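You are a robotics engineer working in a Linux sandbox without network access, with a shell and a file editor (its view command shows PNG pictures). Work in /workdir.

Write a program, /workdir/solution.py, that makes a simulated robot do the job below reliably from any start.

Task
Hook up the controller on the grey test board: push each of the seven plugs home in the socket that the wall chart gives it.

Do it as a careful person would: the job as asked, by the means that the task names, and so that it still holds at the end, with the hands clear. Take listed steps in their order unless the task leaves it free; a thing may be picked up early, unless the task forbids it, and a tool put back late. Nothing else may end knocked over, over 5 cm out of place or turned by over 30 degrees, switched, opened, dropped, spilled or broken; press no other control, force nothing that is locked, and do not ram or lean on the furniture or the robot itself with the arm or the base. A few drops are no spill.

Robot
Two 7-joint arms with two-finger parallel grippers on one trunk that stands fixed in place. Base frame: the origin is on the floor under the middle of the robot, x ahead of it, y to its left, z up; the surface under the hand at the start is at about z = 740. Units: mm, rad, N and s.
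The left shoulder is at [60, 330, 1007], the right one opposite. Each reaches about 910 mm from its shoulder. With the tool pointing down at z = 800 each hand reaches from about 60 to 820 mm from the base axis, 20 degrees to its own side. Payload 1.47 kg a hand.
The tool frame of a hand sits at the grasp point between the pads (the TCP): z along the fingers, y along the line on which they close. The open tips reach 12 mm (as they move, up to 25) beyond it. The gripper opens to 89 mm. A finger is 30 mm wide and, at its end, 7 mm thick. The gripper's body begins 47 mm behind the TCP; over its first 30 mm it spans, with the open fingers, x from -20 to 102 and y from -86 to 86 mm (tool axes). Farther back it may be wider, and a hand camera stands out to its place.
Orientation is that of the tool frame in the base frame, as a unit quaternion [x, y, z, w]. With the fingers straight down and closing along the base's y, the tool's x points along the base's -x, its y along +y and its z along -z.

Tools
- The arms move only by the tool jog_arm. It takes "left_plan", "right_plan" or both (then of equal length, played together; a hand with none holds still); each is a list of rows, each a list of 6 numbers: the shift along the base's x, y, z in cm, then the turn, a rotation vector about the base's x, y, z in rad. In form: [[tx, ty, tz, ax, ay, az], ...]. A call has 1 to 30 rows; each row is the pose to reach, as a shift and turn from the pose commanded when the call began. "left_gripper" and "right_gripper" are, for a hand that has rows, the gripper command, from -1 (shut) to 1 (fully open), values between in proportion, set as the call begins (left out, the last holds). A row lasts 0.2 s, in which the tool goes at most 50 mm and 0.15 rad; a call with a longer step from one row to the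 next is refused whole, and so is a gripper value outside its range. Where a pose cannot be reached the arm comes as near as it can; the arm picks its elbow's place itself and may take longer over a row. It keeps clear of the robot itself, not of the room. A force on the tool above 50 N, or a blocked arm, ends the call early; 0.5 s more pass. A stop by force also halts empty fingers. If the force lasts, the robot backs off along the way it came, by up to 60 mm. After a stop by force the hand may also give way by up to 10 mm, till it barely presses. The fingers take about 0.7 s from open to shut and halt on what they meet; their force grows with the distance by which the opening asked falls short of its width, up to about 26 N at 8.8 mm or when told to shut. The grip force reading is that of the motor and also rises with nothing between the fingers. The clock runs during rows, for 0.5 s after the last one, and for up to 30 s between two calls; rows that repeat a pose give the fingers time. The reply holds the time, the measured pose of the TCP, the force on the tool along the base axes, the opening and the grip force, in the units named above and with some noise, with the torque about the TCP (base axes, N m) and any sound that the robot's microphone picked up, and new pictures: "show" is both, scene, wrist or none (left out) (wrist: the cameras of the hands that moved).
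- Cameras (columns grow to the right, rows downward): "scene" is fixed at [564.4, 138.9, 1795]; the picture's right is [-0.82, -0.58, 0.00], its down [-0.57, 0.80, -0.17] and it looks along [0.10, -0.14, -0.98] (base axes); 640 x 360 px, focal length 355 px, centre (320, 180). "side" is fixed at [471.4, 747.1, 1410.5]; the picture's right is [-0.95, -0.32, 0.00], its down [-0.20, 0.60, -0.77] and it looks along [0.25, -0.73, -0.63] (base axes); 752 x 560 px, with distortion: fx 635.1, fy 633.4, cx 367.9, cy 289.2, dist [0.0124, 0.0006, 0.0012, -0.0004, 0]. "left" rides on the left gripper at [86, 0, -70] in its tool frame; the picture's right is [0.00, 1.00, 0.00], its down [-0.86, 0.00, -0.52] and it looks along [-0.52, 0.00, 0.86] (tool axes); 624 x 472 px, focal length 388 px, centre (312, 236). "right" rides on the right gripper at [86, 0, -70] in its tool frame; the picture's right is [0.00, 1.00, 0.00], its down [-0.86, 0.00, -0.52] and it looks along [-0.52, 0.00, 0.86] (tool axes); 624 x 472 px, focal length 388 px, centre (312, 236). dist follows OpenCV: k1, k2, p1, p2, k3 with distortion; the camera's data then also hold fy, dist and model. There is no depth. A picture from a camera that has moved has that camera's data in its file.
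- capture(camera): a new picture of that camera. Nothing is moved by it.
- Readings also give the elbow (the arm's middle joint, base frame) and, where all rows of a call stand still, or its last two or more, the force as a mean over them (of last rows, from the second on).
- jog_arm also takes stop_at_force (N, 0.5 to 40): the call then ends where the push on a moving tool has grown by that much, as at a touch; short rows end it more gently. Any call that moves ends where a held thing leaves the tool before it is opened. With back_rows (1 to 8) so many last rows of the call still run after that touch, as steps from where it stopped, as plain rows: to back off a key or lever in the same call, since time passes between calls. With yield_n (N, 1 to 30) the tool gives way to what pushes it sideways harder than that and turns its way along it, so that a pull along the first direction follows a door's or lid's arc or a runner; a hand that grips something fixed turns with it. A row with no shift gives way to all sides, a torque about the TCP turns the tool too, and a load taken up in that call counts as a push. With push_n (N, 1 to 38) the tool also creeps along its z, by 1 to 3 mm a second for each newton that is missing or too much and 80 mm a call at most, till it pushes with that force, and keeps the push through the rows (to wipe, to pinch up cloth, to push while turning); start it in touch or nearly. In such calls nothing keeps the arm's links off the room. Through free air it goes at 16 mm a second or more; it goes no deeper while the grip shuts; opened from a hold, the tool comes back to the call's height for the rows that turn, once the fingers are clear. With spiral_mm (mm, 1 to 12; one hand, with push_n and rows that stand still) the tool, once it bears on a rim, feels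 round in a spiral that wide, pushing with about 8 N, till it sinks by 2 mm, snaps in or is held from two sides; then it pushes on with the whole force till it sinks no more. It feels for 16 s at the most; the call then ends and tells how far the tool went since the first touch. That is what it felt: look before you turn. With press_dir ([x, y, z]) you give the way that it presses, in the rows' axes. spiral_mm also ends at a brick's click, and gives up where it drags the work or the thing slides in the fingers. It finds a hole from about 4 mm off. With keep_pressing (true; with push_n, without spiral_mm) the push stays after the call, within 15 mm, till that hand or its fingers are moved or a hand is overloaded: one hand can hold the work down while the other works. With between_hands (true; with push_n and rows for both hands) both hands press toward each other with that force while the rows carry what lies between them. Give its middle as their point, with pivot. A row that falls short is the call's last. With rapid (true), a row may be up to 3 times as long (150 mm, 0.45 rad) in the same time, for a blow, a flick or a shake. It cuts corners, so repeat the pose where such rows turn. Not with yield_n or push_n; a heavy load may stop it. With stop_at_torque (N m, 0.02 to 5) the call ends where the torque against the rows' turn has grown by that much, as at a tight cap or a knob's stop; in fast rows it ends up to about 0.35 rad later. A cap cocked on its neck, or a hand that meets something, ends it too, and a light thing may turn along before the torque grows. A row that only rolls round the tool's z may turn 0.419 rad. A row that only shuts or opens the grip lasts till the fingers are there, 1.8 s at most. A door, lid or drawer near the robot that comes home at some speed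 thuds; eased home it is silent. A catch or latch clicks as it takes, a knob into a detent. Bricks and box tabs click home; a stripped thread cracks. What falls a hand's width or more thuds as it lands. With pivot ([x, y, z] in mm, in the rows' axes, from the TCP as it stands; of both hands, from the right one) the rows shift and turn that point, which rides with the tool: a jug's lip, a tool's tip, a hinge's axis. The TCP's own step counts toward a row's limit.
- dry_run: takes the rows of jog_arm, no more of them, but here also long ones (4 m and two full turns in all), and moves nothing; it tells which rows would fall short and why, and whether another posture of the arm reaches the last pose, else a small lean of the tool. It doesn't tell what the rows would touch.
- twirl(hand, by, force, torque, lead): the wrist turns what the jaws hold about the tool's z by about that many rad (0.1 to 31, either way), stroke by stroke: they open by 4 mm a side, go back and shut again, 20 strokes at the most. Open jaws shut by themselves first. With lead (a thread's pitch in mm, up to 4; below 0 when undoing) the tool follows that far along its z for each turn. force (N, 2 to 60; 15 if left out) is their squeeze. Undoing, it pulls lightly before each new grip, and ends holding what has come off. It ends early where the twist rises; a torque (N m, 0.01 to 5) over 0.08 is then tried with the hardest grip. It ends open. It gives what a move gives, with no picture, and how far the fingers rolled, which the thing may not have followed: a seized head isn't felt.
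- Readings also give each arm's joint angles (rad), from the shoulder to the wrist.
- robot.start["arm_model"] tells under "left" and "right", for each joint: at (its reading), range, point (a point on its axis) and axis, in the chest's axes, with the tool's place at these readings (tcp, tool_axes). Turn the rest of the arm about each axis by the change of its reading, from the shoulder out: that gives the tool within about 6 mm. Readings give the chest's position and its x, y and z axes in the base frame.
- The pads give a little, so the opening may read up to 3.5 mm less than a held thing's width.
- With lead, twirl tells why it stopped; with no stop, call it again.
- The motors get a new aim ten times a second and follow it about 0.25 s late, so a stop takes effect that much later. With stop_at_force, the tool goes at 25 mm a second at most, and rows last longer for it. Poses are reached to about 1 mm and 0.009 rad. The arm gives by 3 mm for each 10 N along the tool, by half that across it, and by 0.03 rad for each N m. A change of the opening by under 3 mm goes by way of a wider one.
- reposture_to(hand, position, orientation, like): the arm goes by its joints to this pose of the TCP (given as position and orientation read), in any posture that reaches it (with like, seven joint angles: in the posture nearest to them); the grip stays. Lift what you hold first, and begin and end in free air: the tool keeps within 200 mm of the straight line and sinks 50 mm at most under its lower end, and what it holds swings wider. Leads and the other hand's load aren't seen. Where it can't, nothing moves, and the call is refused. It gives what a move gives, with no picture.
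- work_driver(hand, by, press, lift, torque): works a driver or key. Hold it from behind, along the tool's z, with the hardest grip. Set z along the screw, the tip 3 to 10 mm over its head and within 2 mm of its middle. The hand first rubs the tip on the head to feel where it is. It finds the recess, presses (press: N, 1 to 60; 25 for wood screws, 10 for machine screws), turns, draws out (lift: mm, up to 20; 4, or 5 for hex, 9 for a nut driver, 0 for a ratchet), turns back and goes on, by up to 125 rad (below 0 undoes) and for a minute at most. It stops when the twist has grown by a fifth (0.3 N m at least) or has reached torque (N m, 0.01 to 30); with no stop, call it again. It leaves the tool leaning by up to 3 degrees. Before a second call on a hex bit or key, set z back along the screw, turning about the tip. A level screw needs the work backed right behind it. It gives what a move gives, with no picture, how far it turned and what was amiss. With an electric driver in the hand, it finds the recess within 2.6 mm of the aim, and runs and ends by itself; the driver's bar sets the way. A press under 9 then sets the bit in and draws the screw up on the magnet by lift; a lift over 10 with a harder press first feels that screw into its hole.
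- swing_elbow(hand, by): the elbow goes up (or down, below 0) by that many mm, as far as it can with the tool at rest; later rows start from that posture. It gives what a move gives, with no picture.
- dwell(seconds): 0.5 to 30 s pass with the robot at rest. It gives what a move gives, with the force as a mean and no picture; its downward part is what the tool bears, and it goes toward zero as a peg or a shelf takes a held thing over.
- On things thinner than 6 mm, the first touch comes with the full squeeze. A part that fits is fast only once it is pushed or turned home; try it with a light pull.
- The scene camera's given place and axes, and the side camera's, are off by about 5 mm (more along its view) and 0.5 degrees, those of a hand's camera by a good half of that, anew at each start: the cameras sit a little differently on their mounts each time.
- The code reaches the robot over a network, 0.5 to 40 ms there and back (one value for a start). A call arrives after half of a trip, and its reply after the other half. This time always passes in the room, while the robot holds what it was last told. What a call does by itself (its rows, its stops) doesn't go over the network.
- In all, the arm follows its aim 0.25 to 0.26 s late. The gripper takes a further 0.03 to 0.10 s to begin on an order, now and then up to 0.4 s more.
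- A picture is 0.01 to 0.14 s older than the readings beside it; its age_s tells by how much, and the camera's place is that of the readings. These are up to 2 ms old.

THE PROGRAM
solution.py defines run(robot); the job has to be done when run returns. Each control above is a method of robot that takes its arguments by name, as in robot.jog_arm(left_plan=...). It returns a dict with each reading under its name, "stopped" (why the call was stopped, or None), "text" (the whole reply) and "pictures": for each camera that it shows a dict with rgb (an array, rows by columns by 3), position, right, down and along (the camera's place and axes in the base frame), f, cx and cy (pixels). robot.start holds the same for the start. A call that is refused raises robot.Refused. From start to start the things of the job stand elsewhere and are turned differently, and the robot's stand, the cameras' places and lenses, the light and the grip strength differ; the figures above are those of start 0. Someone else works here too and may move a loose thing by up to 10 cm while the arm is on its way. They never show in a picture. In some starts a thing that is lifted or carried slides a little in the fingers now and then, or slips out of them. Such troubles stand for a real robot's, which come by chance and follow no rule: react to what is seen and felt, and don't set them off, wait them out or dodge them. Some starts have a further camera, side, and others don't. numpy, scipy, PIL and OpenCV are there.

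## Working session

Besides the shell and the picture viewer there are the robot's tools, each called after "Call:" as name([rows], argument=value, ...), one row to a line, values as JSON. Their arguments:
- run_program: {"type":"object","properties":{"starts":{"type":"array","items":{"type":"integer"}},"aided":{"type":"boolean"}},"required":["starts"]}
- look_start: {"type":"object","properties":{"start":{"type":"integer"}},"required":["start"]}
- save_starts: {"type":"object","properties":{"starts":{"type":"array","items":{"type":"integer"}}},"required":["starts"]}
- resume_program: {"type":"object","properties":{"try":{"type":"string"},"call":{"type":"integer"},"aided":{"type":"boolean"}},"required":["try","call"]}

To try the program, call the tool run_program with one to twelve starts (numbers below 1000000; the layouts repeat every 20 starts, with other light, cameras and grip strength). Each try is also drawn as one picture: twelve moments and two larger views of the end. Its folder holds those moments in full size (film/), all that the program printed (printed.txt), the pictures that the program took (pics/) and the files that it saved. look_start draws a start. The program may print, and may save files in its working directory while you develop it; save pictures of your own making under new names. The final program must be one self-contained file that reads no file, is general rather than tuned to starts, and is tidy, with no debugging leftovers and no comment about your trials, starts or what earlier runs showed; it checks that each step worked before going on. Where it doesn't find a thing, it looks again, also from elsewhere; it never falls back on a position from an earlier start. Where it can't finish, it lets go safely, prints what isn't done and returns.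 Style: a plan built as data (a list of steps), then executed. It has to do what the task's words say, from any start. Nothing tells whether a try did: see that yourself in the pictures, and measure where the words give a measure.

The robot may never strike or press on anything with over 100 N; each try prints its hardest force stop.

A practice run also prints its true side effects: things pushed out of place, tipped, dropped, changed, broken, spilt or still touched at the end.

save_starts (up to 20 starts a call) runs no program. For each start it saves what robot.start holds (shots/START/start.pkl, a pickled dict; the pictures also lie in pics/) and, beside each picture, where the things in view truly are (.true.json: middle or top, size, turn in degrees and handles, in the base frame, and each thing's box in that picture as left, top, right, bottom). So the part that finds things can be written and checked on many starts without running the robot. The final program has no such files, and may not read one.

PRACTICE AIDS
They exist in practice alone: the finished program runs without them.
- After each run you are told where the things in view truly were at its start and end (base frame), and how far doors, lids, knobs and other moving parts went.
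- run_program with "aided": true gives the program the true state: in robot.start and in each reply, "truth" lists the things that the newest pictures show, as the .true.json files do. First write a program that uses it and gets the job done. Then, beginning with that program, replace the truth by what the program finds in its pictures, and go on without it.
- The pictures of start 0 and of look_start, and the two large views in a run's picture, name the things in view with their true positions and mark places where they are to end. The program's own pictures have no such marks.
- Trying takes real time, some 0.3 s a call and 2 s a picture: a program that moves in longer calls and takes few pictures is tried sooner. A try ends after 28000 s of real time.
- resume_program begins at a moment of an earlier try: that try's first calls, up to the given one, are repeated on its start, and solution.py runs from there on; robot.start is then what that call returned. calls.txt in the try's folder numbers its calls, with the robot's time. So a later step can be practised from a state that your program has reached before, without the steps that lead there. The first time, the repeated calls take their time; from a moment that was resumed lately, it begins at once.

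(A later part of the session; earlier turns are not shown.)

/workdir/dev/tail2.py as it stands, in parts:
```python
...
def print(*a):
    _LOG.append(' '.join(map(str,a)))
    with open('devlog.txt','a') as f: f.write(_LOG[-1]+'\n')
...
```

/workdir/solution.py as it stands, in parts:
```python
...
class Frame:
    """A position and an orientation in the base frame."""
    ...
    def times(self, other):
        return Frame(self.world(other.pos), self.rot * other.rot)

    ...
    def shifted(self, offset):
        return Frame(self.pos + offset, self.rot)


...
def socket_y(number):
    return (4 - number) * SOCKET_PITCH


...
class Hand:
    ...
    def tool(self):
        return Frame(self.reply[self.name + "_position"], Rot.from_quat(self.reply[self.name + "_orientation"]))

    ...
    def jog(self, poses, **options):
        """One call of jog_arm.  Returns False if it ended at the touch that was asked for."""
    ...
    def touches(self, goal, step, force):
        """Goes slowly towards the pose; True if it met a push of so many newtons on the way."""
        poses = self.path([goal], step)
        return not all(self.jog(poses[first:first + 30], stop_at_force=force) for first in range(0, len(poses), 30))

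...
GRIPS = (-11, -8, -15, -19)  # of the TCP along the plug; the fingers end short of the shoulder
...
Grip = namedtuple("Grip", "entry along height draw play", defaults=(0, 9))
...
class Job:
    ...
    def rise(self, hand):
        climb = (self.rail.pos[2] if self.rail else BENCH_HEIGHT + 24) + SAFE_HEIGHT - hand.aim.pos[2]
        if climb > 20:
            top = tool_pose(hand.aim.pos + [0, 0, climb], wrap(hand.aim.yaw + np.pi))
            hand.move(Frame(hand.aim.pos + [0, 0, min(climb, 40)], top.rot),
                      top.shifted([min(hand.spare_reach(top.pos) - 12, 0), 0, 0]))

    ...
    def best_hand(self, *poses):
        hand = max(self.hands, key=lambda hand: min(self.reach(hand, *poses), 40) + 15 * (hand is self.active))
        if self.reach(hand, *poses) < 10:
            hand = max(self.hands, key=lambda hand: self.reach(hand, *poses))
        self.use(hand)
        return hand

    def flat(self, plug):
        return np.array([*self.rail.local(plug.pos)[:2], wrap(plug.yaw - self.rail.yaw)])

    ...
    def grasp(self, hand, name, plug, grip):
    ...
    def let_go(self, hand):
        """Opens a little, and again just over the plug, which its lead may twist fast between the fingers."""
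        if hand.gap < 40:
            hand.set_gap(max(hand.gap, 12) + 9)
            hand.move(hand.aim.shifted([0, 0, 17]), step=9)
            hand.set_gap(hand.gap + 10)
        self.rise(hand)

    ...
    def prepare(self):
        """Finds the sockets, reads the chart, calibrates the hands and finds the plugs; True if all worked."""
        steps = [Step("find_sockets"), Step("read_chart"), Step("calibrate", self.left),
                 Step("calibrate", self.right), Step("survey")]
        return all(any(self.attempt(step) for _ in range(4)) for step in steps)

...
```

View /workdir/runs/028_start414/film.png

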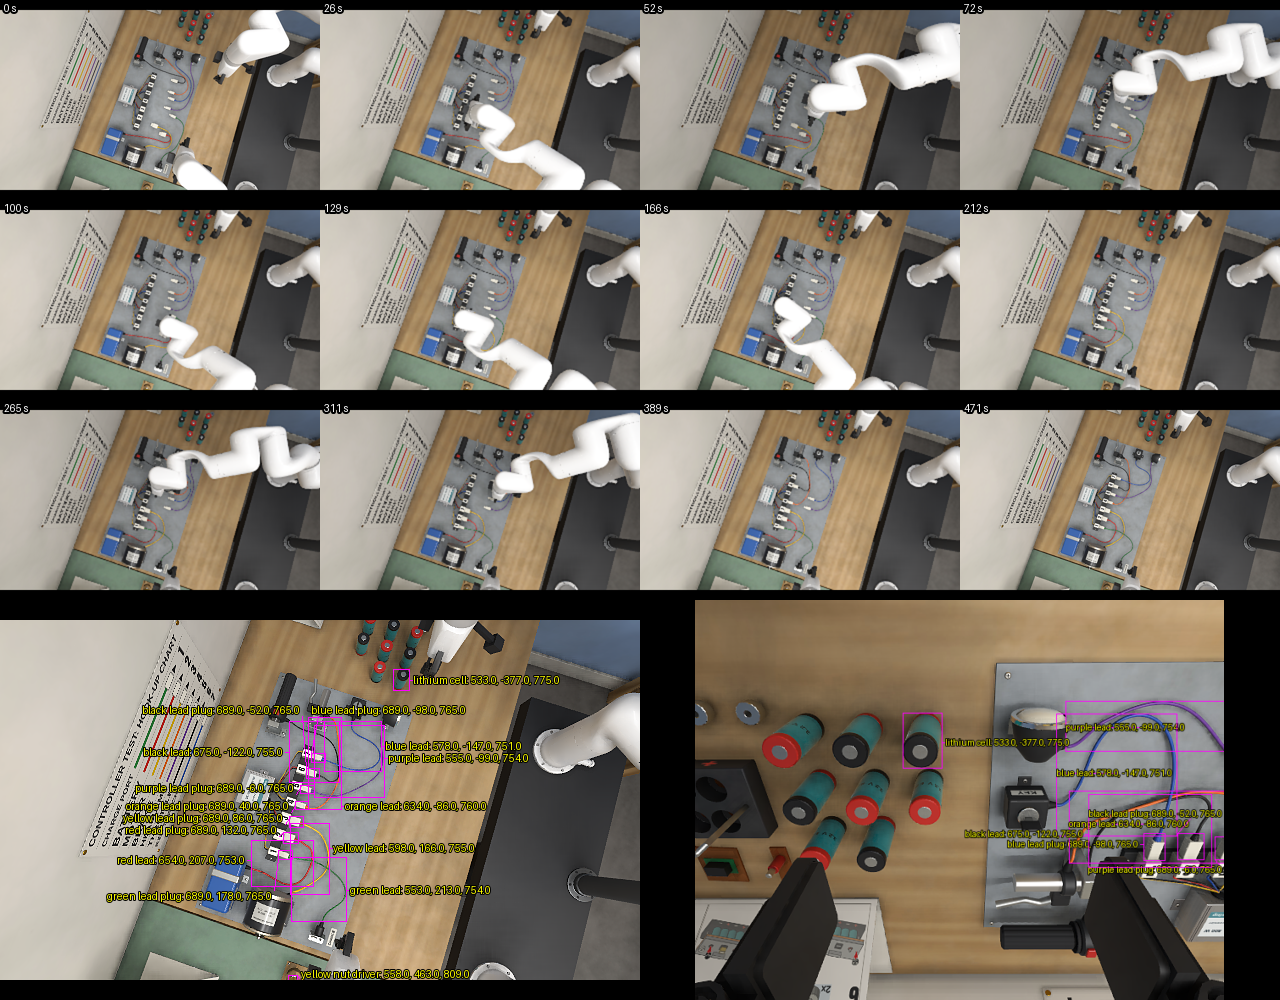

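Call:
run_program(starts=[500,501,502,503,504,505,506,507,508,509])

```text
start 500: the program ran to its end; ended at 423 s after 272 calls; force stops 0; side effects: none; picture: runs/029_start500/film.png
truly, at the start (base frame, mm): red lead middle [625.0, 239.0, 749.0]; red lead plug middle [602.0, 217.0, 751.0], turned -88.0 degrees; yellow lead middle [562.0, 212.0, 751.0]; yellow lead plug middle [625.0, 130.0, 751.0], turned -101.0 degrees; green lead middle [486.0, 192.0, 749.0]; green lead plug middle [546.0, 84.0, 750.0], turned -97.0 degrees; purple lead middle [497.0, -91.0, 750.0]; purple lead plug middle [558.0, 43.0, 750.0], turned -88.0 degrees; blue lead middle [566.0, -103.0, 749.0]; blue lead plug middle [630.0, 12.0, 750.0], turned -90.0 degrees; orange lead middle [587.0, -156.0, 752.0]; orange lead plug middle [631.0, -87.0, 750.0], turned -91.0 degrees; black lead middle [662.0, -166.0, 751.0]; black lead plug middle [652.0, -149.0, 750.0], turned -91.0 degrees; lithium cell middle [533.0, -377.0, 775.0], turned -90.0 degrees; yellow nut driver middle [558.0, 463.0, 809.0], turned -90.0 degrees
truly, at the end (base frame, mm): red lead middle [653.0, 192.0, 754.0]; red lead plug middle [689.0, 132.0, 765.0], turned -90.0 degrees; yellow lead middle [598.0, 171.0, 756.0]; yellow lead plug middle [689.0, 86.0, 765.0], turned -90.0 degrees; green lead middle [553.0, 213.0, 755.0]; green lead plug middle [689.0, 178.0, 765.0], turned -90.0 degrees; purple lead middle [555.0, -100.0, 753.0]; purple lead plug middle [689.0, -6.0, 765.0], turned -90.0 degrees; blue lead middle [578.0, -148.0, 751.0]; blue lead plug middle [689.0, -98.0, 765.0], turned -90.0 degrees; orange lead middle [637.0, -85.0, 757.0]; orange lead plug middle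 [689.0, 40.0, 765.0], turned -90.0 degrees; black lead middle [675.0, -107.0, 757.0]; black lead plug middle [689.0, -52.0, 765.0], turned -90.0 degrees; yellow nut driver middle [558.0, 463.0, 809.0], turned -90.0 degrees; lithium cell middle [533.0, -377.0, 775.0], turned -90.0 degrees
All seven plugs are home.

start 501: the program ran to its end; ended at 485 s after 305 calls; force stops 0; side effects: none; picture: runs/029_start501/film.png
truly, at the start (base frame, mm): red lead middle [627.0, 236.0, 749.0]; red lead plug middle [613.0, 215.0, 751.0], turned -79.0 degrees; yellow lead middle [562.0, 210.0, 751.0]; yellow lead plug middle [630.0, 143.0, 751.0], turned -92.0 degrees; green lead middle [521.0, 184.0, 750.0]; green lead plug middle [614.0, 80.0, 750.0], turned -101.0 degrees; purple lead middle [509.0, -96.0, 750.0]; purple lead plug middle [598.0, 31.0, 750.0], turned -78.0 degrees; blue lead middle [539.0, -128.0, 747.0]; blue lead plug middle [582.0, -16.0, 750.0], turned -79.0 degrees; orange lead middle [586.0, -139.0, 752.0]; orange lead plug middle [616.0, -54.0, 750.0], turned -100.0 degrees; black lead middle [664.0, -161.0, 751.0]; black lead plug middle [660.0, -129.0, 750.0], turned -86.0 degrees; lithium cell middle [533.0, -377.0, 775.0], turned -90.0 degrees; lithium cell middle [599.0, -377.0, 775.0], turned -90.0 degrees
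truly, at the end (base frame, mm): red lead middle [652.0, 191.0, 754.0]; red lead plug middle [689.0, 132.0, 765.0], turned -90.0 degrees; yellow lead middle [598.0, 168.0, 755.0]; yellow lead plug middle [689.0, 86.0, 765.0], turned -90.0 degrees; green lead middle [553.0, 212.0, 755.0]; green lead plug middle [689.0, 178.0, 765.0], turned -90.0 degrees; purple lead middle [556.0, -98.0, 755.0]; purple lead plug middle [689.0, -6.0, 765.0], turned -90.0 degrees; blue lead middle [579.0, -145.0, 751.0]; blue lead plug middle [689.0, -98.0, 765.0], turned -90.0 degrees; orange lead middle [636.0, -86.0, 760.0]; orange lead plug middle [689.0, 40.0, 765.0], turned -90.0 degrees; black lead middle [674.0, -110.0, 754.0]; black lead plug middle [689.0, -51.0, 765.0], turned -90.0 degrees; yellow nut driver middle [558.0, 463.0, 809.0], turned -90.0 degrees; lithium cell middle [533.0, -377.0, 775.0], turned -90.0 degrees
plug_in: the orange plug is in its socket but not home yet
All seven plugs are home.

start 502: the program ran to its end; ended at 435 s after 275 calls; force stops 0; side effects: none; picture: runs/029_start502/film.png
truly, at the start (base frame, mm): red lead middle [619.0, 244.0, 750.0]; red lead plug middle [574.0, 221.0, 751.0], turned -88.0 degrees; yellow lead middle [551.0, 226.0, 751.0]; yellow lead plug middle [606.0, 165.0, 751.0], turned -89.0 degrees; green lead middle [508.0, 196.0, 750.0]; green lead plug middle [602.0, 104.0, 750.0], turned -101.0 degrees; purple lead middle [493.0, -100.0, 750.0]; purple lead plug middle [566.0, 27.0, 750.0], turned -81.0 degrees; blue lead middle [564.0, -102.0, 751.0]; blue lead plug middle [624.0, 13.0, 750.0], turned -92.0 degrees; orange lead middle [571.0, -151.0, 752.0]; orange lead plug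 middle [572.0, -63.0, 750.0], turned -93.0 degrees; black lead middle [646.0, -156.0, 752.0]; black lead plug middle [592.0, -128.0, 750.0], turned -84.0 degrees; lithium cell middle [533.0, -377.0, 775.0], turned -90.0 degrees; yellow nut driver middle [558.0, 463.0, 809.0], turned -90.0 degrees
truly, at the end (base frame, mm): red lead middle [654.0, 204.0, 754.0]; red lead plug middle [689.0, 132.0, 765.0], turned -90.0 degrees; yellow lead middle [598.0, 168.0, 756.0]; yellow lead plug middle [689.0, 86.0, 765.0], turned -90.0 degrees; green lead middle [554.0, 211.0, 755.0]; green lead plug middle [689.0, 178.0, 765.0], turned -90.0 degrees; purple lead middle [556.0, -98.0, 754.0]; purple lead plug middle [689.0, -6.0, 765.0], turned -90.0 degrees; blue lead middle [578.0, -146.0, 751.0]; blue lead plug middle [689.0, -98.0, 765.0], turned -90.0 degrees; orange lead middle [635.0, -87.0, 758.0]; orange lead plug middle [689.0, 40.0, 765.0], turned -90.0 degrees; black lead middle [675.0, -124.0, 756.0]; black lead plug middle [689.0, -52.0, 765.0], turned -90.0 degrees; yellow nut driver middle [558.0, 463.0, 809.0], turned -90.0 degrees; lithium cell middle [533.0, -377.0, 775.0], turned -90.0 degrees
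All seven plugs are home.

start 503: the program ran to its end; ended at 374 s after 240 calls; force stops 0; side effects: none; picture: runs/029_start503/film.png
truly, at the start (base frame, mm): red lead middle [632.0, 334.0, 749.0]; red lead plug middle [633.0, 306.0, 751.0], turned -84.0 degrees; yellow lead middle [564.0, 305.0, 751.0]; yellow lead plug middle [632.0, 226.0, 751.0], turned -99.0 degrees; green lead middle [501.0, 288.0, 750.0]; green lead plug middle [579.0, 188.0, 750.0], turned -94.0 degrees; purple lead middle [508.0, 7.0, 750.0]; purple lead plug middle [591.0, 137.0, 750.0], turned -83.0 degrees; blue lead middle [545.0, -16.0, 747.0]; blue lead plug middle [589.0, 98.0, 750.0], turned -91.0 degrees; orange lead middle [573.0, -54.0, 753.0]; orange lead plug middle [580.0, 22.0, 750.0], turned -98.0 degrees; black lead middle [659.0, -62.0, 751.0]; black lead plug middle [642.0, -37.0, 750.0], turned -86.0 degrees; yellow nut driver middle [558.0, 563.0, 809.0], turned -90.0 degrees; long nut middle [423.0, 608.0, 747.0], turned -90.0 degrees
truly, at the end (base frame, mm): red lead middle [652.0, 290.0, 753.0]; red lead plug middle [689.0, 232.0, 765.0], turned -90.0 degrees; yellow lead middle [598.0, 269.0, 755.0]; yellow lead plug middle [689.0, 186.0, 765.0], turned -90.0 degrees; green lead middle [553.0, 312.0, 755.0]; green lead plug middle [689.0, 278.0, 765.0], turned -90.0 degrees; purple lead middle [555.0, 1.0, 755.0]; purple lead plug middle [689.0, 94.0, 765.0], turned -90.0 degrees; blue lead middle [578.0, -49.0, 751.0]; blue lead plug middle [689.0, 2.0, 765.0], turned -90.0 degrees; orange lead middle [638.0, 16.0, 761.0]; orange lead plug middle [689.0, 140.0, 765.0], turned -90.0 degrees; black lead middle [675.0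, -9.0, 754.0]; black lead plug middle [689.0, 48.0, 765.0], turned -90.0 degrees; lithium cell middle [533.0, -341.0, 775.0], turned -90.0 degrees; lithium cell middle [533.0, -277.0, 775.0], turned -90.0 degrees
All seven plugs are home.

start 504: the program ran to its end; ended at 390 s after 256 calls; force stops 0; side effects: none; picture: runs/029_start504/film.png
truly, at the start (base frame, mm): red lead middle [626.0, 218.0, 749.0]; red lead plug middle [605.0, 177.0, 751.0], turned -83.0 degrees; yellow lead middle [543.0, 212.0, 751.0]; yellow lead plug middle [579.0, 136.0, 751.0], turned -91.0 degrees; green lead middle [488.0, 194.0, 749.0]; green lead plug middle [555.0, 97.0, 750.0], turned -93.0 degrees; purple lead middle [517.0, -93.0, 750.0]; purple lead plug middle [609.0, 37.0, 750.0], turned -76.0 degrees; blue lead middle [555.0, -124.0, 747.0]; blue lead plug middle [626.0, -29.0, 750.0], turned -88.0 degrees; orange lead middle [571.0, -152.0, 753.0]; orange lead plug middle [569.0, -64.0, 750.0], turned -91.0 degrees; black lead middle [654.0, -139.0, 751.0]; black lead plug middle [627.0, -97.0, 750.0], turned -93.0 degrees; lithium cell middle [533.0, -377.0, 775.0], turned -90.0 degrees; lithium cell middle [599.0, -377.0, 775.0], turned -90.0 degrees
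truly, at the end (base frame, mm): red lead middle [652.0, 195.0, 754.0]; red lead plug middle [689.0, 132.0, 765.0], turned -90.0 degrees; yellow lead middle [598.0, 168.0, 756.0]; yellow lead plug middle [689.0, 86.0, 765.0], turned -90.0 degrees; green lead middle [553.0, 212.0, 755.0]; green lead plug middle [689.0, 178.0, 765.0], turned -90.0 degrees; purple lead middle [556.0, -98.0, 755.0]; purple lead plug middle [689.0, -6.0, 765.0], turned -90.0 degrees; blue lead middle [579.0, -145.0, 751.0]; blue lead plug middle [689.0, -98.0, 765.0], turned -90.0 degrees; orange lead middle [637.0, -86.0, 760.0]; orange lead plug middle [689.0, 40.0, 765.0], turned -90.0 degrees; black lead middle [673.0, -116.0, 754.0]; black lead plug middle [689.0, -51.0, 765.0], turned -90.0 degrees; yellow nut driver middle [558.0, 463.0, 809.0], turned -90.0 degrees; lithium cell middle [533.0, -377.0, 775.0], turned -90.0 degrees
All seven plugs are home.

start 505: the program ran to its end; ended at 401 s after 256 calls; force stops 0; side effects: none; picture: runs/029_start505/film.png
truly, at the start (base frame, mm): red lead middle [621.0, 216.0, 749.0]; red lead plug middle [573.0, 172.0, 751.0], turned -91.0 degrees; yellow lead middle [540.0, 201.0, 751.0]; yellow lead plug middle [563.0, 118.0, 751.0], turned -89.0 degrees; green lead middle [501.0, 182.0, 750.0]; green lead plug middle [568.0, 70.0, 750.0], turned -95.0 degrees; purple lead middle [518.0, -97.0, 750.0]; purple lead plug middle [619.0, 21.0, 750.0], turned -79.0 degrees; blue lead middle [532.0, -128.0, 748.0]; blue lead plug middle [559.0, -12.0, 750.0], turned -82.0 degrees; orange lead middle [579.0, -150.0, 752.0]; orange lead plug middle [596.0, -61.0, 750.0], turned -98.0 degrees; black lead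 middle [657.0, -165.0, 751.0]; black lead plug middle [636.0, -150.0, 750.0], turned -85.0 degrees; lithium cell middle [533.0, -377.0, 775.0], turned -90.0 degrees; lithium cell middle [599.0, -377.0, 775.0], turned -90.0 degrees
truly, at the end (base frame, mm): red lead middle [653.0, 204.0, 753.0]; red lead plug middle [689.0, 132.0, 765.0], turned -90.0 degrees; yellow lead middle [598.0, 169.0, 755.0]; yellow lead plug middle [689.0, 86.0, 764.0], turned -90.0 degrees; green lead middle [553.0, 213.0, 755.0]; green lead plug middle [689.0, 178.0, 765.0], turned -90.0 degrees; purple lead middle [556.0, -98.0, 754.0]; purple lead plug middle [689.0, -6.0, 765.0], turned -90.0 degrees; blue lead middle [578.0, -148.0, 751.0]; blue lead plug middle [689.0, -98.0, 765.0], turned -90.0 degrees; orange lead middle [638.0, -88.0, 755.0]; orange lead plug middle [689.0, 40.0, 765.0], turned -90.0 degrees; black lead middle [676.0, -104.0, 756.0]; black lead plug middle [689.0, -52.0, 765.0], turned -90.0 degrees; yellow nut driver middle [558.0, 463.0, 809.0], turned -90.0 degrees; lithium cell middle [533.0, -377.0, 775.0], turned -90.0 degrees
All seven plugs are home.

start 506: the program ran to its end; ended at 439 s after 283 calls; force stops 0; side effects: none; picture: runs/029_start506/film.png
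truly, at the start (base frame, mm): red lead middle [622.0, 117.0, 749.0]; red lead plug middle [579.0, 74.0, 751.0], turned -89.0 degrees; yellow lead middle [553.0, 105.0, 751.0]; yellow lead plug middle [604.0, 27.0, 751.0], turned -91.0 degrees; green lead middle [488.0, 93.0, 749.0]; green lead plug middle [553.0, -12.0, 750.0], turned -99.0 degrees; purple lead middle [526.0, -186.0, 750.0]; purple lead plug middle [618.0, -59.0, 750.0], turned -89.0 degrees; blue lead middle [552.0, -222.0, 747.0]; blue lead plug middle [613.0, -109.0, 750.0], turned -79.0 degrees; orange lead middle [587.0, -258.0, 752.0]; orange lead plug middle [632.0, -199.0, 750.0], turned -102.0 degrees; black lead middle [655.0, -264.0, 751.0]; black lead plug middle [626.0, -244.0, 750.0], turned -86.0 degrees; yellow nut driver middle [558.0, 363.0, 809.0], turned -90.0 degrees; lithium cell middle [533.0, -477.0, 775.0], turned -90.0 degrees
truly, at the end (base frame, mm): red lead middle [653.0, 101.0, 754.0]; red lead plug middle [689.0, 32.0, 766.0], turned -89.0 degrees; yellow lead middle [598.0, 68.0, 755.0]; yellow lead plug middle [689.0, -14.0, 765.0], turned -90.0 degrees; green lead middle [553.0, 112.0, 755.0]; green lead plug middle [689.0, 78.0, 765.0], turned -90.0 degrees; purple lead middle [555.0, -199.0, 754.0]; purple lead plug middle [689.0, -106.0, 765.0], turned -90.0 degrees; blue lead middle [578.0, -248.0, 751.0]; blue lead plug middle [689.0, -198.0, 765.0], turned -90.0 degrees; orange lead middle [633.0, -185.0, 760.0]; orange lead plug middle [689.0, -60.0, 765.0], turned -90.0 degrees; black lead middle [675.0, -208.0, 755.0]; black lead plug middle [689.0, -152.0, 765.0], turned -90.0 degrees; yellow nut driver middle [558.0, 363.0, 809.0], turned -90.0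 degrees; lithium cell middle [533.0, -477.0, 775.0], turned -90.0 degrees
All seven plugs are home.

start 507: the program ran to its end; ended at 368 s after 240 calls; force stops 0; side effects: none; picture: runs/029_start507/film.png
truly, at the start (base frame, mm): red lead middle [627.0, 232.0, 749.0]; red lead plug middle [613.0, 200.0, 751.0], turned -84.0 degrees; yellow lead middle [539.0, 209.0, 751.0]; yellow lead plug middle [565.0, 124.0, 751.0], turned -96.0 degrees; green lead middle [500.0, 187.0, 750.0]; green lead plug middle [573.0, 80.0, 750.0], turned -99.0 degrees; purple lead middle [498.0, -97.0, 750.0]; purple lead plug middle [574.0, 24.0, 750.0], turned -88.0 degrees; blue lead middle [531.0, -129.0, 747.0]; blue lead plug middle [558.0, -19.0, 750.0], turned -85.0 degrees; orange lead middle [587.0, -143.0, 752.0]; orange lead plug middle [624.0, -65.0, 750.0], turned -98.0 degrees; black lead middle [652.0, -147.0, 751.0]; black lead plug middle [619.0, -109.0, 750.0], turned -86.0 degrees; lithium cell middle [533.0, -377.0, 775.0], turned -90.0 degrees; lithium cell middle [599.0, -377.0, 775.0], turned -90.0 degrees
truly, at the end (base frame, mm): red lead middle [652.0, 193.0, 753.0]; red lead plug middle [689.0, 132.0, 765.0], turned -90.0 degrees; yellow lead middle [598.0, 168.0, 755.0]; yellow lead plug middle [689.0, 86.0, 765.0], turned -90.0 degrees; green lead middle [553.0, 212.0, 755.0]; green lead plug middle [689.0, 178.0, 765.0], turned -90.0 degrees; purple lead middle [556.0, -98.0, 754.0]; purple lead plug middle [689.0, -6.0, 765.0], turned -90.0 degrees; blue lead middle [578.0, -147.0, 751.0]; blue lead plug middle [689.0, -98.0, 765.0], turned -90.0 degrees; orange lead middle [633.0, -85.0, 760.0]; orange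 lead plug middle [689.0, 40.0, 765.0], turned -90.0 degrees; black lead middle [674.0, -114.0, 754.0]; black lead plug middle [689.0, -52.0, 765.0], turned -90.0 degrees; yellow nut driver middle [558.0, 463.0, 809.0], turned -90.0 degrees; lithium cell middle [533.0, -377.0, 775.0], turned -90.0 degrees
All seven plugs are home.

start 508: the program ran to its end; ended at 472 s after 306 calls; force stops 0; side effects: none; picture: runs/029_start508/film.png
truly, at the start (base frame, mm): red lead middle [627.0, 238.0, 749.0]; red lead plug middle [611.0, 212.0, 751.0], turned -92.0 degrees; yellow lead middle [564.0, 217.0, 751.0]; yellow lead plug middle [636.0, 153.0, 751.0], turned -93.0 degrees; green lead middle [504.0, 194.0, 750.0]; green lead plug middle [592.0, 97.0, 750.0], turned -101.0 degrees; purple lead middle [516.0, -99.0, 750.0]; purple lead plug middle [617.0, 22.0, 750.0], turned -76.0 degrees; blue lead middle [556.0, -128.0, 747.0]; blue lead plug middle [630.0, -28.0, 750.0], turned -79.0 degrees; orange lead middle [573.0, -155.0, 753.0]; orange lead plug middle [581.0, -70.0, 750.0], turned -92.0 degrees; black lead middle [658.0, -141.0, 751.0]; black lead plug middle [642.0, -98.0, 750.0], turned -89.0 degrees; lithium cell middle [533.0, -377.0, 775.0], turned -90.0 degrees; yellow nut driver middle [558.0, 463.0, 809.0], turned -90.0 degrees
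truly, at the end (base frame, mm): red lead middle [652.0, 189.0, 751.0]; red lead plug middle [688.0, 132.0, 764.0], turned -89.0 degrees; yellow lead middle [598.0, 169.0, 754.0]; yellow lead plug middle [689.0, 86.0, 764.0], turned -90.0 degrees; green lead middle [554.0, 211.0, 754.0]; green lead plug middle [689.0, 178.0, 764.0], turned -90.0 degrees; purple lead middle [556.0, -97.0, 754.0]; purple lead plug middle [689.0, -6.0, 764.0], turned -90.0 degrees; blue lead middle [579.0, -144.0, 751.0]; blue lead plug middle [689.0, -98.0, 765.0], turned -91.0 degrees; orange lead middle [637.0, -86.0, 759.0]; orange lead plug middle [689.0, 40.0, 764.0], turned -90.0 degrees; black lead middle [674.0, -112.0, 753.0]; black lead plug middle [689.0, -52.0, 765.0], turned -90.0 degrees; yellow nut driver middle [558.0, 463.0, 809.0], turned -90.0 degrees; lithium cell middle [533.0, -377.0, 775.0], turned -90.0 degrees
plug_in: the blue plug is in its socket but not home yet
All seven plugs are home.

start 509: the program ran to its end; ended at 400 s after 256 calls; force stops 0; side effects: none; picture: runs/029_start509/film.png
truly, at the start (base frame, mm): red lead middle [619.0, 228.0, 749.0]; red lead plug middle [567.0, 201.0, 751.0], turned -81.0 degrees; yellow lead middle [547.0, 214.0, 751.0]; yellow lead plug middle [591.0, 144.0, 751.0], turned -87.0 degrees; green lead middle [498.0, 185.0, 750.0]; green lead plug middle [565.0, 75.0, 750.0], turned -96.0 degrees; purple lead middle [496.0, -100.0, 750.0]; purple lead plug middle [574.0, 18.0, 750.0], turned -88.0 degrees; blue lead middle [547.0, -129.0, 747.0]; blue lead plug middle [604.0, -16.0, 750.0], turned -81.0 degrees; orange lead middle [571.0, -166.0, 753.0]; orange lead plug middle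 [581.0, -96.0, 750.0], turned -95.0 degrees; black lead middle [649.0, -166.0, 751.0]; black lead plug middle [602.0, -148.0, 750.0], turned -81.0 degrees; yellow nut driver middle [558.0, 463.0, 809.0], turned -90.0 degrees; lithium cell middle [533.0, -377.0, 775.0], turned -90.0 degrees
truly, at the end (base frame, mm): red lead middle [654.0, 207.0, 753.0]; red lead plug middle [689.0, 132.0, 765.0], turned -90.0 degrees; yellow lead middle [598.0, 168.0, 756.0]; yellow lead plug middle [689.0, 86.0, 765.0], turned -90.0 degrees; green lead middle [553.0, 213.0, 755.0]; green lead plug middle [689.0, 178.0, 765.0], turned -90.0 degrees; purple lead middle [556.0, -98.0, 754.0]; purple lead plug middle [689.0, -6.0, 765.0], turned -90.0 degrees; blue lead middle [578.0, -150.0, 751.0]; blue lead plug middle [689.0, -98.0, 765.0], turned -90.0 degrees; orange lead middle [636.0, -85.0, 759.0]; orange lead plug middle [689.0, 40.0, 765.0], turned -90.0 degrees; black lead middle [676.0, -119.0, 756.0]; black lead plug middle [689.0, -51.0, 765.0], turned -90.0 degrees; yellow nut driver middle [558.0, 463.0, 809.0], turned -90.0 degrees; lithium cell middle [533.0, -377.0, 775.0], turned -90.0 degrees
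All seven plugs are home.
```

View /workdir/runs/029_start508/film.png

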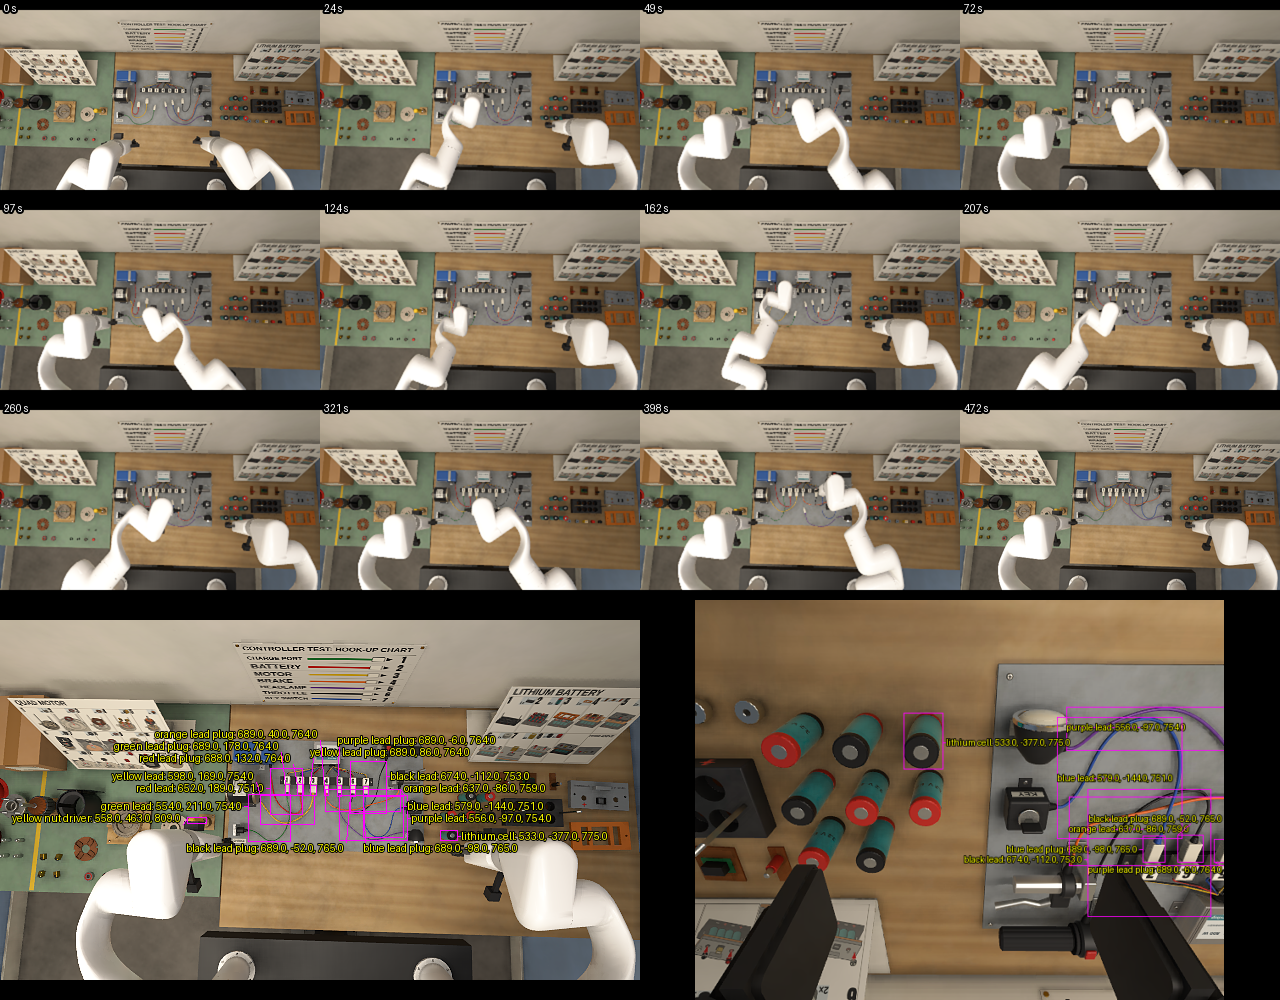

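```bash
cd /workdir && ls runs/029_start508 && cat runs/029_start508/printed.txt && head -c 1500 runs/029_start508/calls.txt && echo && for s in 500 501 502 503 504 505 506 507 508 509; do echo $s $(grep -ci -E "snap|click" runs/029_start$s/calls.txt) $(grep -ci -E "thud|slid|left the" runs/029_start$s/calls.txt); done; grep -n -i -E "snap|click" solution.py
```

```text
calls.txt
film
film.png
pics
printed.txt
solution.py
plug_in: the blue plug is in its socket but not home yet
All seven plugs are home.
1 2.8 s reposture_to
2 3.7 s jog_arm
3 5.3 s reposture_to
4 6.2 s jog_arm
5 7.1 s jog_arm
6 8.1 s dwell
7 8.1 s capture
8 12.0 s jog_arm
9 13.0 s dwell
10 13.0 s capture
11 15.3 s reposture_to
12 16.2 s jog_arm
13 17.4 s jog_arm
14 18.4 s dwell
15 18.4 s capture
16 20.5 s jog_arm
17 21.5 s dwell
18 21.5 s capture
19 23.6 s jog_arm
20 24.6 s dwell
21 24.6 s capture
22 26.0 s jog_arm
23 27.0 s dwell
24 27.0 s capture
25 31.3 s jog_arm
26 32.8 s jog_arm
27 35.8 s jog_arm
28 37.5 s jog_arm
29 39.1 s jog_arm
30 40.2 s jog_arm
31 41.5 s jog_arm
32 43.1 s reposture_to
33 44.6 s jog_arm
34 47.1 s reposture_to
35 48.8 s jog_arm
36 49.7 s jog_arm
37 50.8 s dwell
38 50.8 s capture
39 52.8 s jog_arm
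40 53.9 s dwell
41 53.9 s capture
42 56.0 s jog_arm
43 57.0 s dwell
44 57.0 s capture
45 58.4 s jog_arm
46 59.4 s dwell
47 59.4 s capture
48 63.2 s jog_arm
49 64.7 s jog_arm
50 67.6 s jog_arm
51 69.3 s jog_arm
52 71.5 s jog_arm
53 72.5 s dwell
54 72.6 s capture
55 79.2 s jog_arm
56 80.2 s dwell
57 80.2 s capture
58 81.8 s jog_arm
59 83.3 s jog_arm
60 86.2 s jog_arm
61 87.5 s jog_arm
62 89.8 s jog_arm
63 91.7 s jog_arm
64 93.0 s jog_arm
65 94.2 s jog_arm
66 95.5 s jog_arm
67 97.0 s jog_arm
68 98.7 s jog_arm
69 99.7 s dwell
70 99.7 s capture
71 104.3 s reposture_to
72 106.0 s jog_arm
73 107.4 s reposture_to
74 108.3 s jog_arm
75 110.2 s jog_arm
76 111.2 s dwell
77 111.2 s capture
78 112.7 s jog_arm
79 114.2 s jog_arm
80 117.1 s jog_arm
81 118.5 s jog_arm
82 121.2 s jog_arm
83 122.9 s jog_arm
84
500 0 0
501 0 0
502 0 0
503 0 0
504 0 0
505 0 0
506 0 0
507 0 0
508 0 0
509 0 0
780:        self.offered, self.snapped, self.fast = set(), set(), set()
1069:        self.snapped.discard(name)
1092:        One that stays in without a snap is wedged, and one whose socket stopped the fingers has slid
1097:        if "snap" in hand.reply["text"]:
1098:            self.snapped.add(name)
1100:        hand.touches(Frame(pushed.pos - 9 * ahead, hand.aim.rot), 0.6, 4 if name in self.snapped or nose > 5 else 12)
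1104:            self.snapped.discard(name)
1107:        if name not in self.snapped or hand.rail.local(pushed.pos)[0] > -FINGER_WIDTH / 2 - 1.2:
1119:        force = LIGHT_PUSH if name in self.snapped else min(LIGHT_PUSH + 3 * self.failed[name], HARDEST_PUSH)
```

```bash
cd /workdir && sed -n 1055,1193p solution.py; ls runs/029_start508/pics | tail -12
```

```text
        if hold:
            self.moved[name] += 1
            self.put_down(hand, name, hold, self.lying(hand, name, spot), CARRY_LIFT / 2)

    def plug_in(self, name, number):
        hand = self.best_hand(self.flat(self.loose[name]), self.planner.mouths[name])
        hold = self.take(hand, name)
        if hold:
            self.carry(hand, name, hold, hand.rail.times(Frame([STANDOFF, socket_y(number), 0], 0.0)), CARRY_LIFT)
            self.insert(hand, name, hold, Frame(hold.plug.pos, hold.plug.yaw))

    def insert(self, hand, name, hold, resting_place):
        """Takes the plug from the standoff home; if it will not go, lays it down at the resting place."""
        self.offered.add(name)
        self.snapped.discard(name)
        standoff = hand.aim
        ready = standoff.shifted(16 * hand.rail.axes[:, 0] + self.sight(hand, name, hold))
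        for height in PUSH_HEIGHTS:
            hand.move(ready.shifted([0, 0, height]), step=5)
            if self.push_home(hand, name, hold, FIRM_PUSH):
                return
        hand.move(standoff, step=8)
        self.put_down(hand, name, hold, resting_place, CARRY_LIFT / 2)
        raise StepFailed(f"the {name} plug would not go into socket {self.sockets[name]}")

    def sight(self, hand, name, hold):
        """The shift that puts the held plug's nose in line with its socket, from a picture of both."""
        view, tool = hand.look(), hand.tool
        view.clear[:] = 1
        nose, nose_share = fit_edges([view], lambda *_: held_outline(name), tool.times(hold.in_hand).shifted,
                                     [0, 0, 0], [2, 1, 0.05], (9, 5, 2.5, 2))
        socket, socket_share = fit_edges([view], lambda *_: socket_edges(self.sockets[name]), hand.rail.shifted,
                                         [0, 0, 0], [0.05, 1, 1], (5, 3, 2))
        return socket * [0, 1, 0] * (socket_share > 0.35) - nose * (nose_share > 0.45)

    def push_home(self, hand, name, hold, force):
        """Pushes the held plug straight in and tries it with a light pull; False if it comes out again.
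        One that stays in without a snap is wedged, and one whose socket stopped the fingers has slid
        back in them: these are left to be pressed home with a fresh grip."""
        ahead, gap = hand.rail.axes[:, 0], hand.gap
        hand.touches(hand.aim.shifted(32 * ahead), 1.2, force)
        pushed = hand.tool
        if "snap" in hand.reply["text"]:
            self.snapped.add(name)
        nose = hand.rail.local(pushed.times(hold.in_hand).pos)[0] + PLUG_TIP
        hand.touches(Frame(pushed.pos - 9 * ahead, hand.aim.rot), 0.6, 4 if name in self.snapped or nose > 5 else 12)
        if hand.gap < gap - 2:
            raise StepFailed(f"the {name} plug left the fingers at the socket")
        if (pushed.pos - hand.tool.pos) @ ahead > 4:
            self.snapped.discard(name)
            return False
        self.let_go(hand)
        if name not in self.snapped or hand.rail.local(pushed.pos)[0] > -FINGER_WIDTH / 2 - 1.2:
            raise StepFailed(f"the {name} plug is in its socket but not home yet")
        self.fast.add(name)
        return True

    def press_home(self, name, number):
        """For a plug that sits in its socket but is not home: levels it and pushes, harder each time."""
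        hand, plug = self.best_hand(self.planner.mouths[name]), self.seated[name]
        self.rise(hand)
        plug = hand.rail.times(Frame([self.flat(plug)[0], socket_y(number), 0], 0.0))
        hold = self.grasp(hand, name, plug, Grip(GRIPS[2], GRIPS[2], 0.0))
        hand.jog([hand.aim.shifted([0, 0, 1.2])])
        force = LIGHT_PUSH if name in self.snapped else min(LIGHT_PUSH + 3 * self.failed[name], HARDEST_PUSH)
        if not self.push_home(hand, name, hold, force):
            standoff = hand.rail.times(Frame([STANDOFF, socket_y(number), 0], 0.0))
            hand.move(standoff.times(hold.in_hand.inverse()), step=5)
            self.insert(hand, name, hold, self.lying(hand, name, [-100, socket_y(number), 0]))

    def inspect(self):
        """Looks down on the row from steeply above, where it shows if a plug stands proud."""
        unchecked = self.home()
        for y in (0, 90, -90):
            if unchecked:
                hand = self.best_hand([-30, y, 0])
                top = TopView(self.look_from(hand, (-30, y, OVERVIEW[2])), hand.rail,
                              np.arange(-110, 10, 0.5), np.arange(-190, 190, 0.5))
                for name in [name for name in unchecked if top.shows_socket(self.sockets[name])]:
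                    unchecked.remove(name)
                    plug = top.find_seated(name, self.sockets[name])
                    if not plug or hand.rail.local(plug.pos)[0] < -PLUG_SHOULDER - MOST_PROUD:
                        self.fast.remove(name)
                        self.failed[name] += 2

    # -- the whole

    def make_plan(self):
        hopeful = [name for name in LEADS if self.failed[name] < MOST_FAILURES and name not in self.home()]
        loose = {name: self.flat(self.loose[name]) for name in hopeful if name in self.loose}
        return ([Step("press_home", name, self.sockets[name]) for name in hopeful if name in self.seated]
                + self.planner.plan(loose, self.leads, self.moved, self.failed) + [Step("inspect")])

    def went_as_planned(self, step, home):
        """Looks at the board; True if the step's plug is where it should be and the others have stayed."""
        expected = {name: self.flat(plug) for name, plug in self.loose.items() if name != step.subject}
        if step.action == "set_aside":
            expected[step.subject] = step.target
        elif step.subject:
            home = home | {step.subject}
        self.survey()
        return (home == self.home() and set(expected) == set(self.loose)
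                and all(np.linalg.norm((self.flat(self.loose[name]) - pose) * [1, 1, 30]) < 10
                        for name, pose in expected.items()))

    def prepare(self):
        """Finds the sockets, reads the chart, calibrates the hands and finds the plugs; True if all worked."""
        steps = [Step("find_sockets"), Step("read_chart"), Step("calibrate", self.left),
                 Step("calibrate", self.right), Step("survey")]
        return all(any(self.attempt(step) for _ in range(4)) for step in steps)

    def wire_up(self):
        """Follows the plan while the board bears it out, and plans anew when it does not."""
        plan = self.make_plan()
        for _ in range(MOST_STEPS):
            if not plan:
                return
            step, home = plan.pop(0), self.home()
            if not self.attempt(step):
                self.failed[step.subject] += 1
                self.attempt(Step("withdraw", self.active))
            if not self.went_as_planned(step, home):
                plan = self.make_plan()

    def finish(self):
        """Leaves the hands open and clear of the board, and tells what is not done."""
        for hand in sorted(self.hands, key=lambda hand: hand is not self.active):
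            self.attempt(Step("park", hand))
        missing = [name for name in LEADS if name not in self.home()]
        print("Not plugged in: " + ", ".join(missing) if missing else "All seven plugs are home.")


def run(robot):
    job = Job(robot)
    try:
        if job.prepare():
            job.wire_up()
    finally:
        job.finish()
314_right.json
314_right.png
317_right.json
317_right.png
324_right.json
324_right.png
335_right.json
335_right.png
342_left.json
342_left.png
345_left.json
345_left.png
```

```bash
cd /workdir && tail -2 runs/029_start508/calls.txt runs/028_start411/calls.txt 2>/dev/null || (tail -n 2 runs/029_start508/calls.txt; tail -n 2 runs/028_start411/calls.txt); grep -n "def touches" -A16 solution.py; grep -n "def grasp" -A28 solution.py; grep -n "def let_go" -A12 solution.py; grep -n "def calibrate" -A32 solution.py
```

```text
305 471.3 s reposture_to
306 472.2 s jog_arm
296 475.7 s reposture_to
297 476.6 s jog_arm
598:    def touches(self, goal, step, force):
599-        """Goes slowly towards the pose; True if it met a push of so many newtons on the way."""
600-        poses = self.path([goal], step)
601-        return not all(self.jog(poses[first:first + 30], stop_at_force=force) for first in range(0, len(poses), 30))
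602-
603-    def set_gap(self, gap):
604-        self.jog([self.aim] * 3, **self.gripper(gap))
605-
606-    def travel(self, goal):
607-        """A long way through free air, ending in the arm's usual posture with the fingers open."""
608-        try:
609-            self.reply = self.robot.reposture_to(hand=self.name, position=[float(v) for v in goal.pos],
610-                                                 orientation=[float(v) for v in goal.rot.as_quat()],
611-                                                 like=POSTURE[self.name])
612-            self.aim = goal if np.linalg.norm(self.tool.pos - goal.pos) < 4 else self.tool
613-        except self.robot.Refused:
614-            pass
979:    def grasp(self, hand, name, plug, grip):
980-        lead = LEADS[name]
981-        yaw, backwards = hand.yaw_for(plug)
982-        entry, goal = (tool_pose(plug.world([along, 0, grip.height - lead.height / 2 + finger_tip(lead.width)]), yaw)
983-                       for along in (grip.entry, grip.along))
984-        opening = lead.width + grip.play + 30 * abs(np.sin(yaw - plug.yaw))
985-        hand.move(entry.shifted([0, 0, 86 + self.rail.pos[2] - plug.pos[2]]), gap=opening)
986-        hand.jammed = abs(hand.gap - opening) > 8
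987-        if hand.jammed:
988-            raise StepFailed(f"the {hand.name} gripper does not open")
989-        hand.move(entry.shifted([0, 0, 35]), step=20)
990-        if hand.touches(entry, 3, 4):
991-            if hand.tool.pos[2] - entry.pos[2] + grip.height > TIPS_HIGH - 1:
992-                raise StepFailed(f"a finger met something beside the {name} plug")
993-            hand.jog([hand.aim.shifted([0, 0, 1.2])])
994-        if grip.entry != grip.along and hand.touches(goal, 4, 7):
995-            raise StepFailed(f"the fingers could not slide up to the {name} plug")
996-        hand.set_gap(0)
997-        if abs(hand.gap - lead.width) > 1.5:
998-            raise StepFailed(f"the {name} plug is not between the fingers")
999-        x, _, z = hand.tool.local(plug.pos)
1000-        in_hand = Frame([x, 0, z], FINGERS_DOWN * turn(np.pi * backwards))
1001-        return Hold(hand.tool.times(in_hand), in_hand, backwards)
1002-
1003-    def take(self, hand, name):
1004-        """Takes a loose plug and draws it out from under what lies on it.  One that could be had only
1005-        backwards or by a long slide is laid down again, to be taken well; then None is returned."""
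1006-        grip = self.choose_grip(self.close_look(hand, name), name)
1007-        hold = self.grasp(hand, name, self.loose[name], grip)
1035:    def let_go(self, hand):
1036-        """Opens a little, and again just over the plug, which its lead may twist fast between the fingers."""
1037-        if hand.gap < 40:
1038-            hand.set_gap(max(hand.gap, 12) + 9)
1039-            hand.move(hand.aim.shifted([0, 0, 17]), step=9)
1040-            hand.set_gap(hand.gap + 10)
1041-        self.rise(hand)
1042-
1043-    def withdraw(self, hand):
1044-        """After a failed step: lowers what the hand may hold till it rests, and lets go."""
1045-        height = hand.aim.pos[2] - finger_tip(hand.gap) - (self.rail.pos[2] - MOUTH_HEIGHT)
1046-        if hand.holding and height > TIPS_HIGH + 3:
1047-            hand.touches(hand.aim.shifted([0, 0, TIPS_LOW - height]), 3, 3)
267:def calibrate(views, rail, mouth_height=None):
268-    """The rail and the camera's mounting error that explain all views, and the share that fits."""
269-    def frame_of(values):
270-        for view in views:
271-            view.remount(values[4:])
272-        return Frame(values[:3], values[3])
273-
274-    height, doubt = (rail.pos[2], 4) if mouth_height is None else (mouth_height, 0.02)
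275-    values, share = fit_edges(views, lambda *_: RAIL_EDGES, frame_of, [*rail.pos[:2], height, rail.yaw] + [0] * 6,
276-                              [5, 5, doubt, 0.03] + [3] * 3 + [0.005] * 3, (12, 9, 6, 4, 3, 2.5))
277-    return Frame(values[:3], values[3]), values[4:], share
278-
279-
280-# ---------------------------------------------------------------- plugs and leads on the board
281-
282-BOOT_POINTS = grid([-21, -23, -25, -27, -29, -32, -35, -38], [-1.5, 0, 1.5], [1])  # in the plug's frame
283-
284-
285-def colour_parts(log_rgb):
286-    """Brightness, hue (degrees), saturation and warmth of log colours taken against a grey."""
287-    red, green, blue = np.moveaxis(log_rgb, -1, 0)
288-    x, y = red - (green + blue) / 2, 0.866 * (green - blue)
289-    return (red + green + blue) / 3, np.degrees(np.arctan2(y, x)), np.hypot(x, y), red - blue
290-
291-
292-def colour_masks(log_rgb):
293-    """For each lead, how much each pixel looks like it, from 0 to 1."""
294-    brightness, hue, saturation, _ = colour_parts(log_rgb)
295-    masks = {}
296-    for name, lead in LEADS.items():
297-        if lead.hue is None:
298-            masks[name] = np.clip((-0.35 - brightness) / 0.35, 0, 1) * (saturation < 0.25)
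299-        else:
--
870:    def calibrate(self, hand):
871-        """Finds this hand's camera error and the sockets as this arm sees and feels them."""
872-        self.use(hand)
873-        views = [self.look_from(hand)]
874-        for yaw, pitch, height in ((0.7, 0.0, 125), (0.0, 0.3, 110), (0.0, 0.0, 110)):
875-            pos = hand.within_reach(self.rail.world([-30, hand.side * 50, height]), 25)
876-            hand.move(tool_pose(pos, self.rail.yaw + hand.side * yaw, pitch))
877-            views.append(hand.look())
878-        rail, _, share = calibrate(views, find_rail(views[0]) or self.rail)
879-        if share < 0.3:
880-            raise StepFailed("the sockets did not match in the hand's pictures")
881-        board = self.feel_board(hand, TopView(views[0], rail, np.arange(-200, 0, 1.0), np.arange(-180, 180, 1.0)))
882-        rail, mount, share = calibrate(views, rail, board + MOUTH_HEIGHT)
883-        if share < 0.45:
884-            raise StepFailed("what the hand saw and what it felt do not agree")
885-        self.rail, hand.rail, hand.mount = rail, rail, mount
886-
887-    def feel_board(self, hand, top):
888-        """Touches a bare spot of the board with the finger tips and returns its height."""
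889-        bare = (top.clear > 0) & ~top.leads & (top.white < 0.6)
890-        room = cv2.distanceTransform(np.pad(bare, 1).astype(np.uint8), cv2.DIST_L2, 3)[1:-1, 1:-1] * top.step
891-        spots = top.rail.world(top.cells * [1, 1, 0]) + [0, 0, finger_tip(0) - MOUTH_HEIGHT]
892-        merit = np.minimum(room, 32) - 0.02 * np.abs(top.cells[..., 1] - hand.side * 50)
893-        spot = tool_pose(spots.reshape(-1, 3)[np.argmax(merit - 99 * (hand.spare_reach(spots) < 30))], top.rail.yaw)
894-        hand.move(spot.shifted([0, 0, 100]), spot.shifted([0, 0, 25]), step=25, gap=0)
895-        touched = hand.touches(spot.shifted([0, 0, 7]), 4, 4) or hand.touches(spot.shifted([0, 0, -10]), 1, 3)
896-        height = hand.tool.pos[2] + PAD_GIVE
897-        self.rise(hand)
898-        if not touched or abs(height - spot.pos[2]) > 6:
899-            raise StepFailed("the board was not where it was seen")
900-        return height - finger_tip(0)
901-
902-    def unseen(self):
```

```bash
cd /workdir && cat final_v2.py > solution.py && cat >> solution.py <<'EOF'


def run(robot):
    job = Job(robot)
    if not job.prepare():
        print("probe: prepare failed")
        return
    print("seated:", sorted(job.seated), "loose:", sorted(job.loose))
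    for name in ("green", "red", "yellow"):
        number = job.sockets[name]
        hand, plug = job.best_hand(job.planner.mouths[name]), job.seated[name]
        job.rise(hand)
        plug = hand.rail.times(Frame([job.flat(plug)[0], socket_y(number), 0], 0.0))
        job.grasp(hand, name, plug, Grip(GRIPS[2], GRIPS[2], 0.0))
        hand.jog([hand.aim.shifted([0, 0, 1.2])])
        ahead, start = hand.rail.axes[:, 0], hand.aim
        p0 = hand.tool.pos
        f0 = np.array(robot.dwell(seconds=0.5)[hand.name + "_wrist_force"])
        for back in (0.5, 1.0, 1.5, 2.0, 2.5, 3.0):
            hand.jog([start.shifted(-back * ahead)] * 4)
            f = (np.array(hand.reply[hand.name + "_wrist_force"]) - f0) @ ahead
            print(name, "back", back, "moved %.2f" % ((p0 - hand.tool.pos) @ ahead), "pull %.1f" % f)
            if f > 6:
                break
        hand.jog([start] * 2)
        hand.touches(start.shifted(5 * ahead), 0.4, 8)
        print(name, "push: moved %.2f" % ((hand.tool.pos - p0) @ ahead), "snap" in hand.reply["text"])
        hand.jog([start] * 2)
        job.let_go(hand)
EOF
python3 -c "import ast;ast.parse(open('solution.py').read())"
```

```text
(no output)
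```

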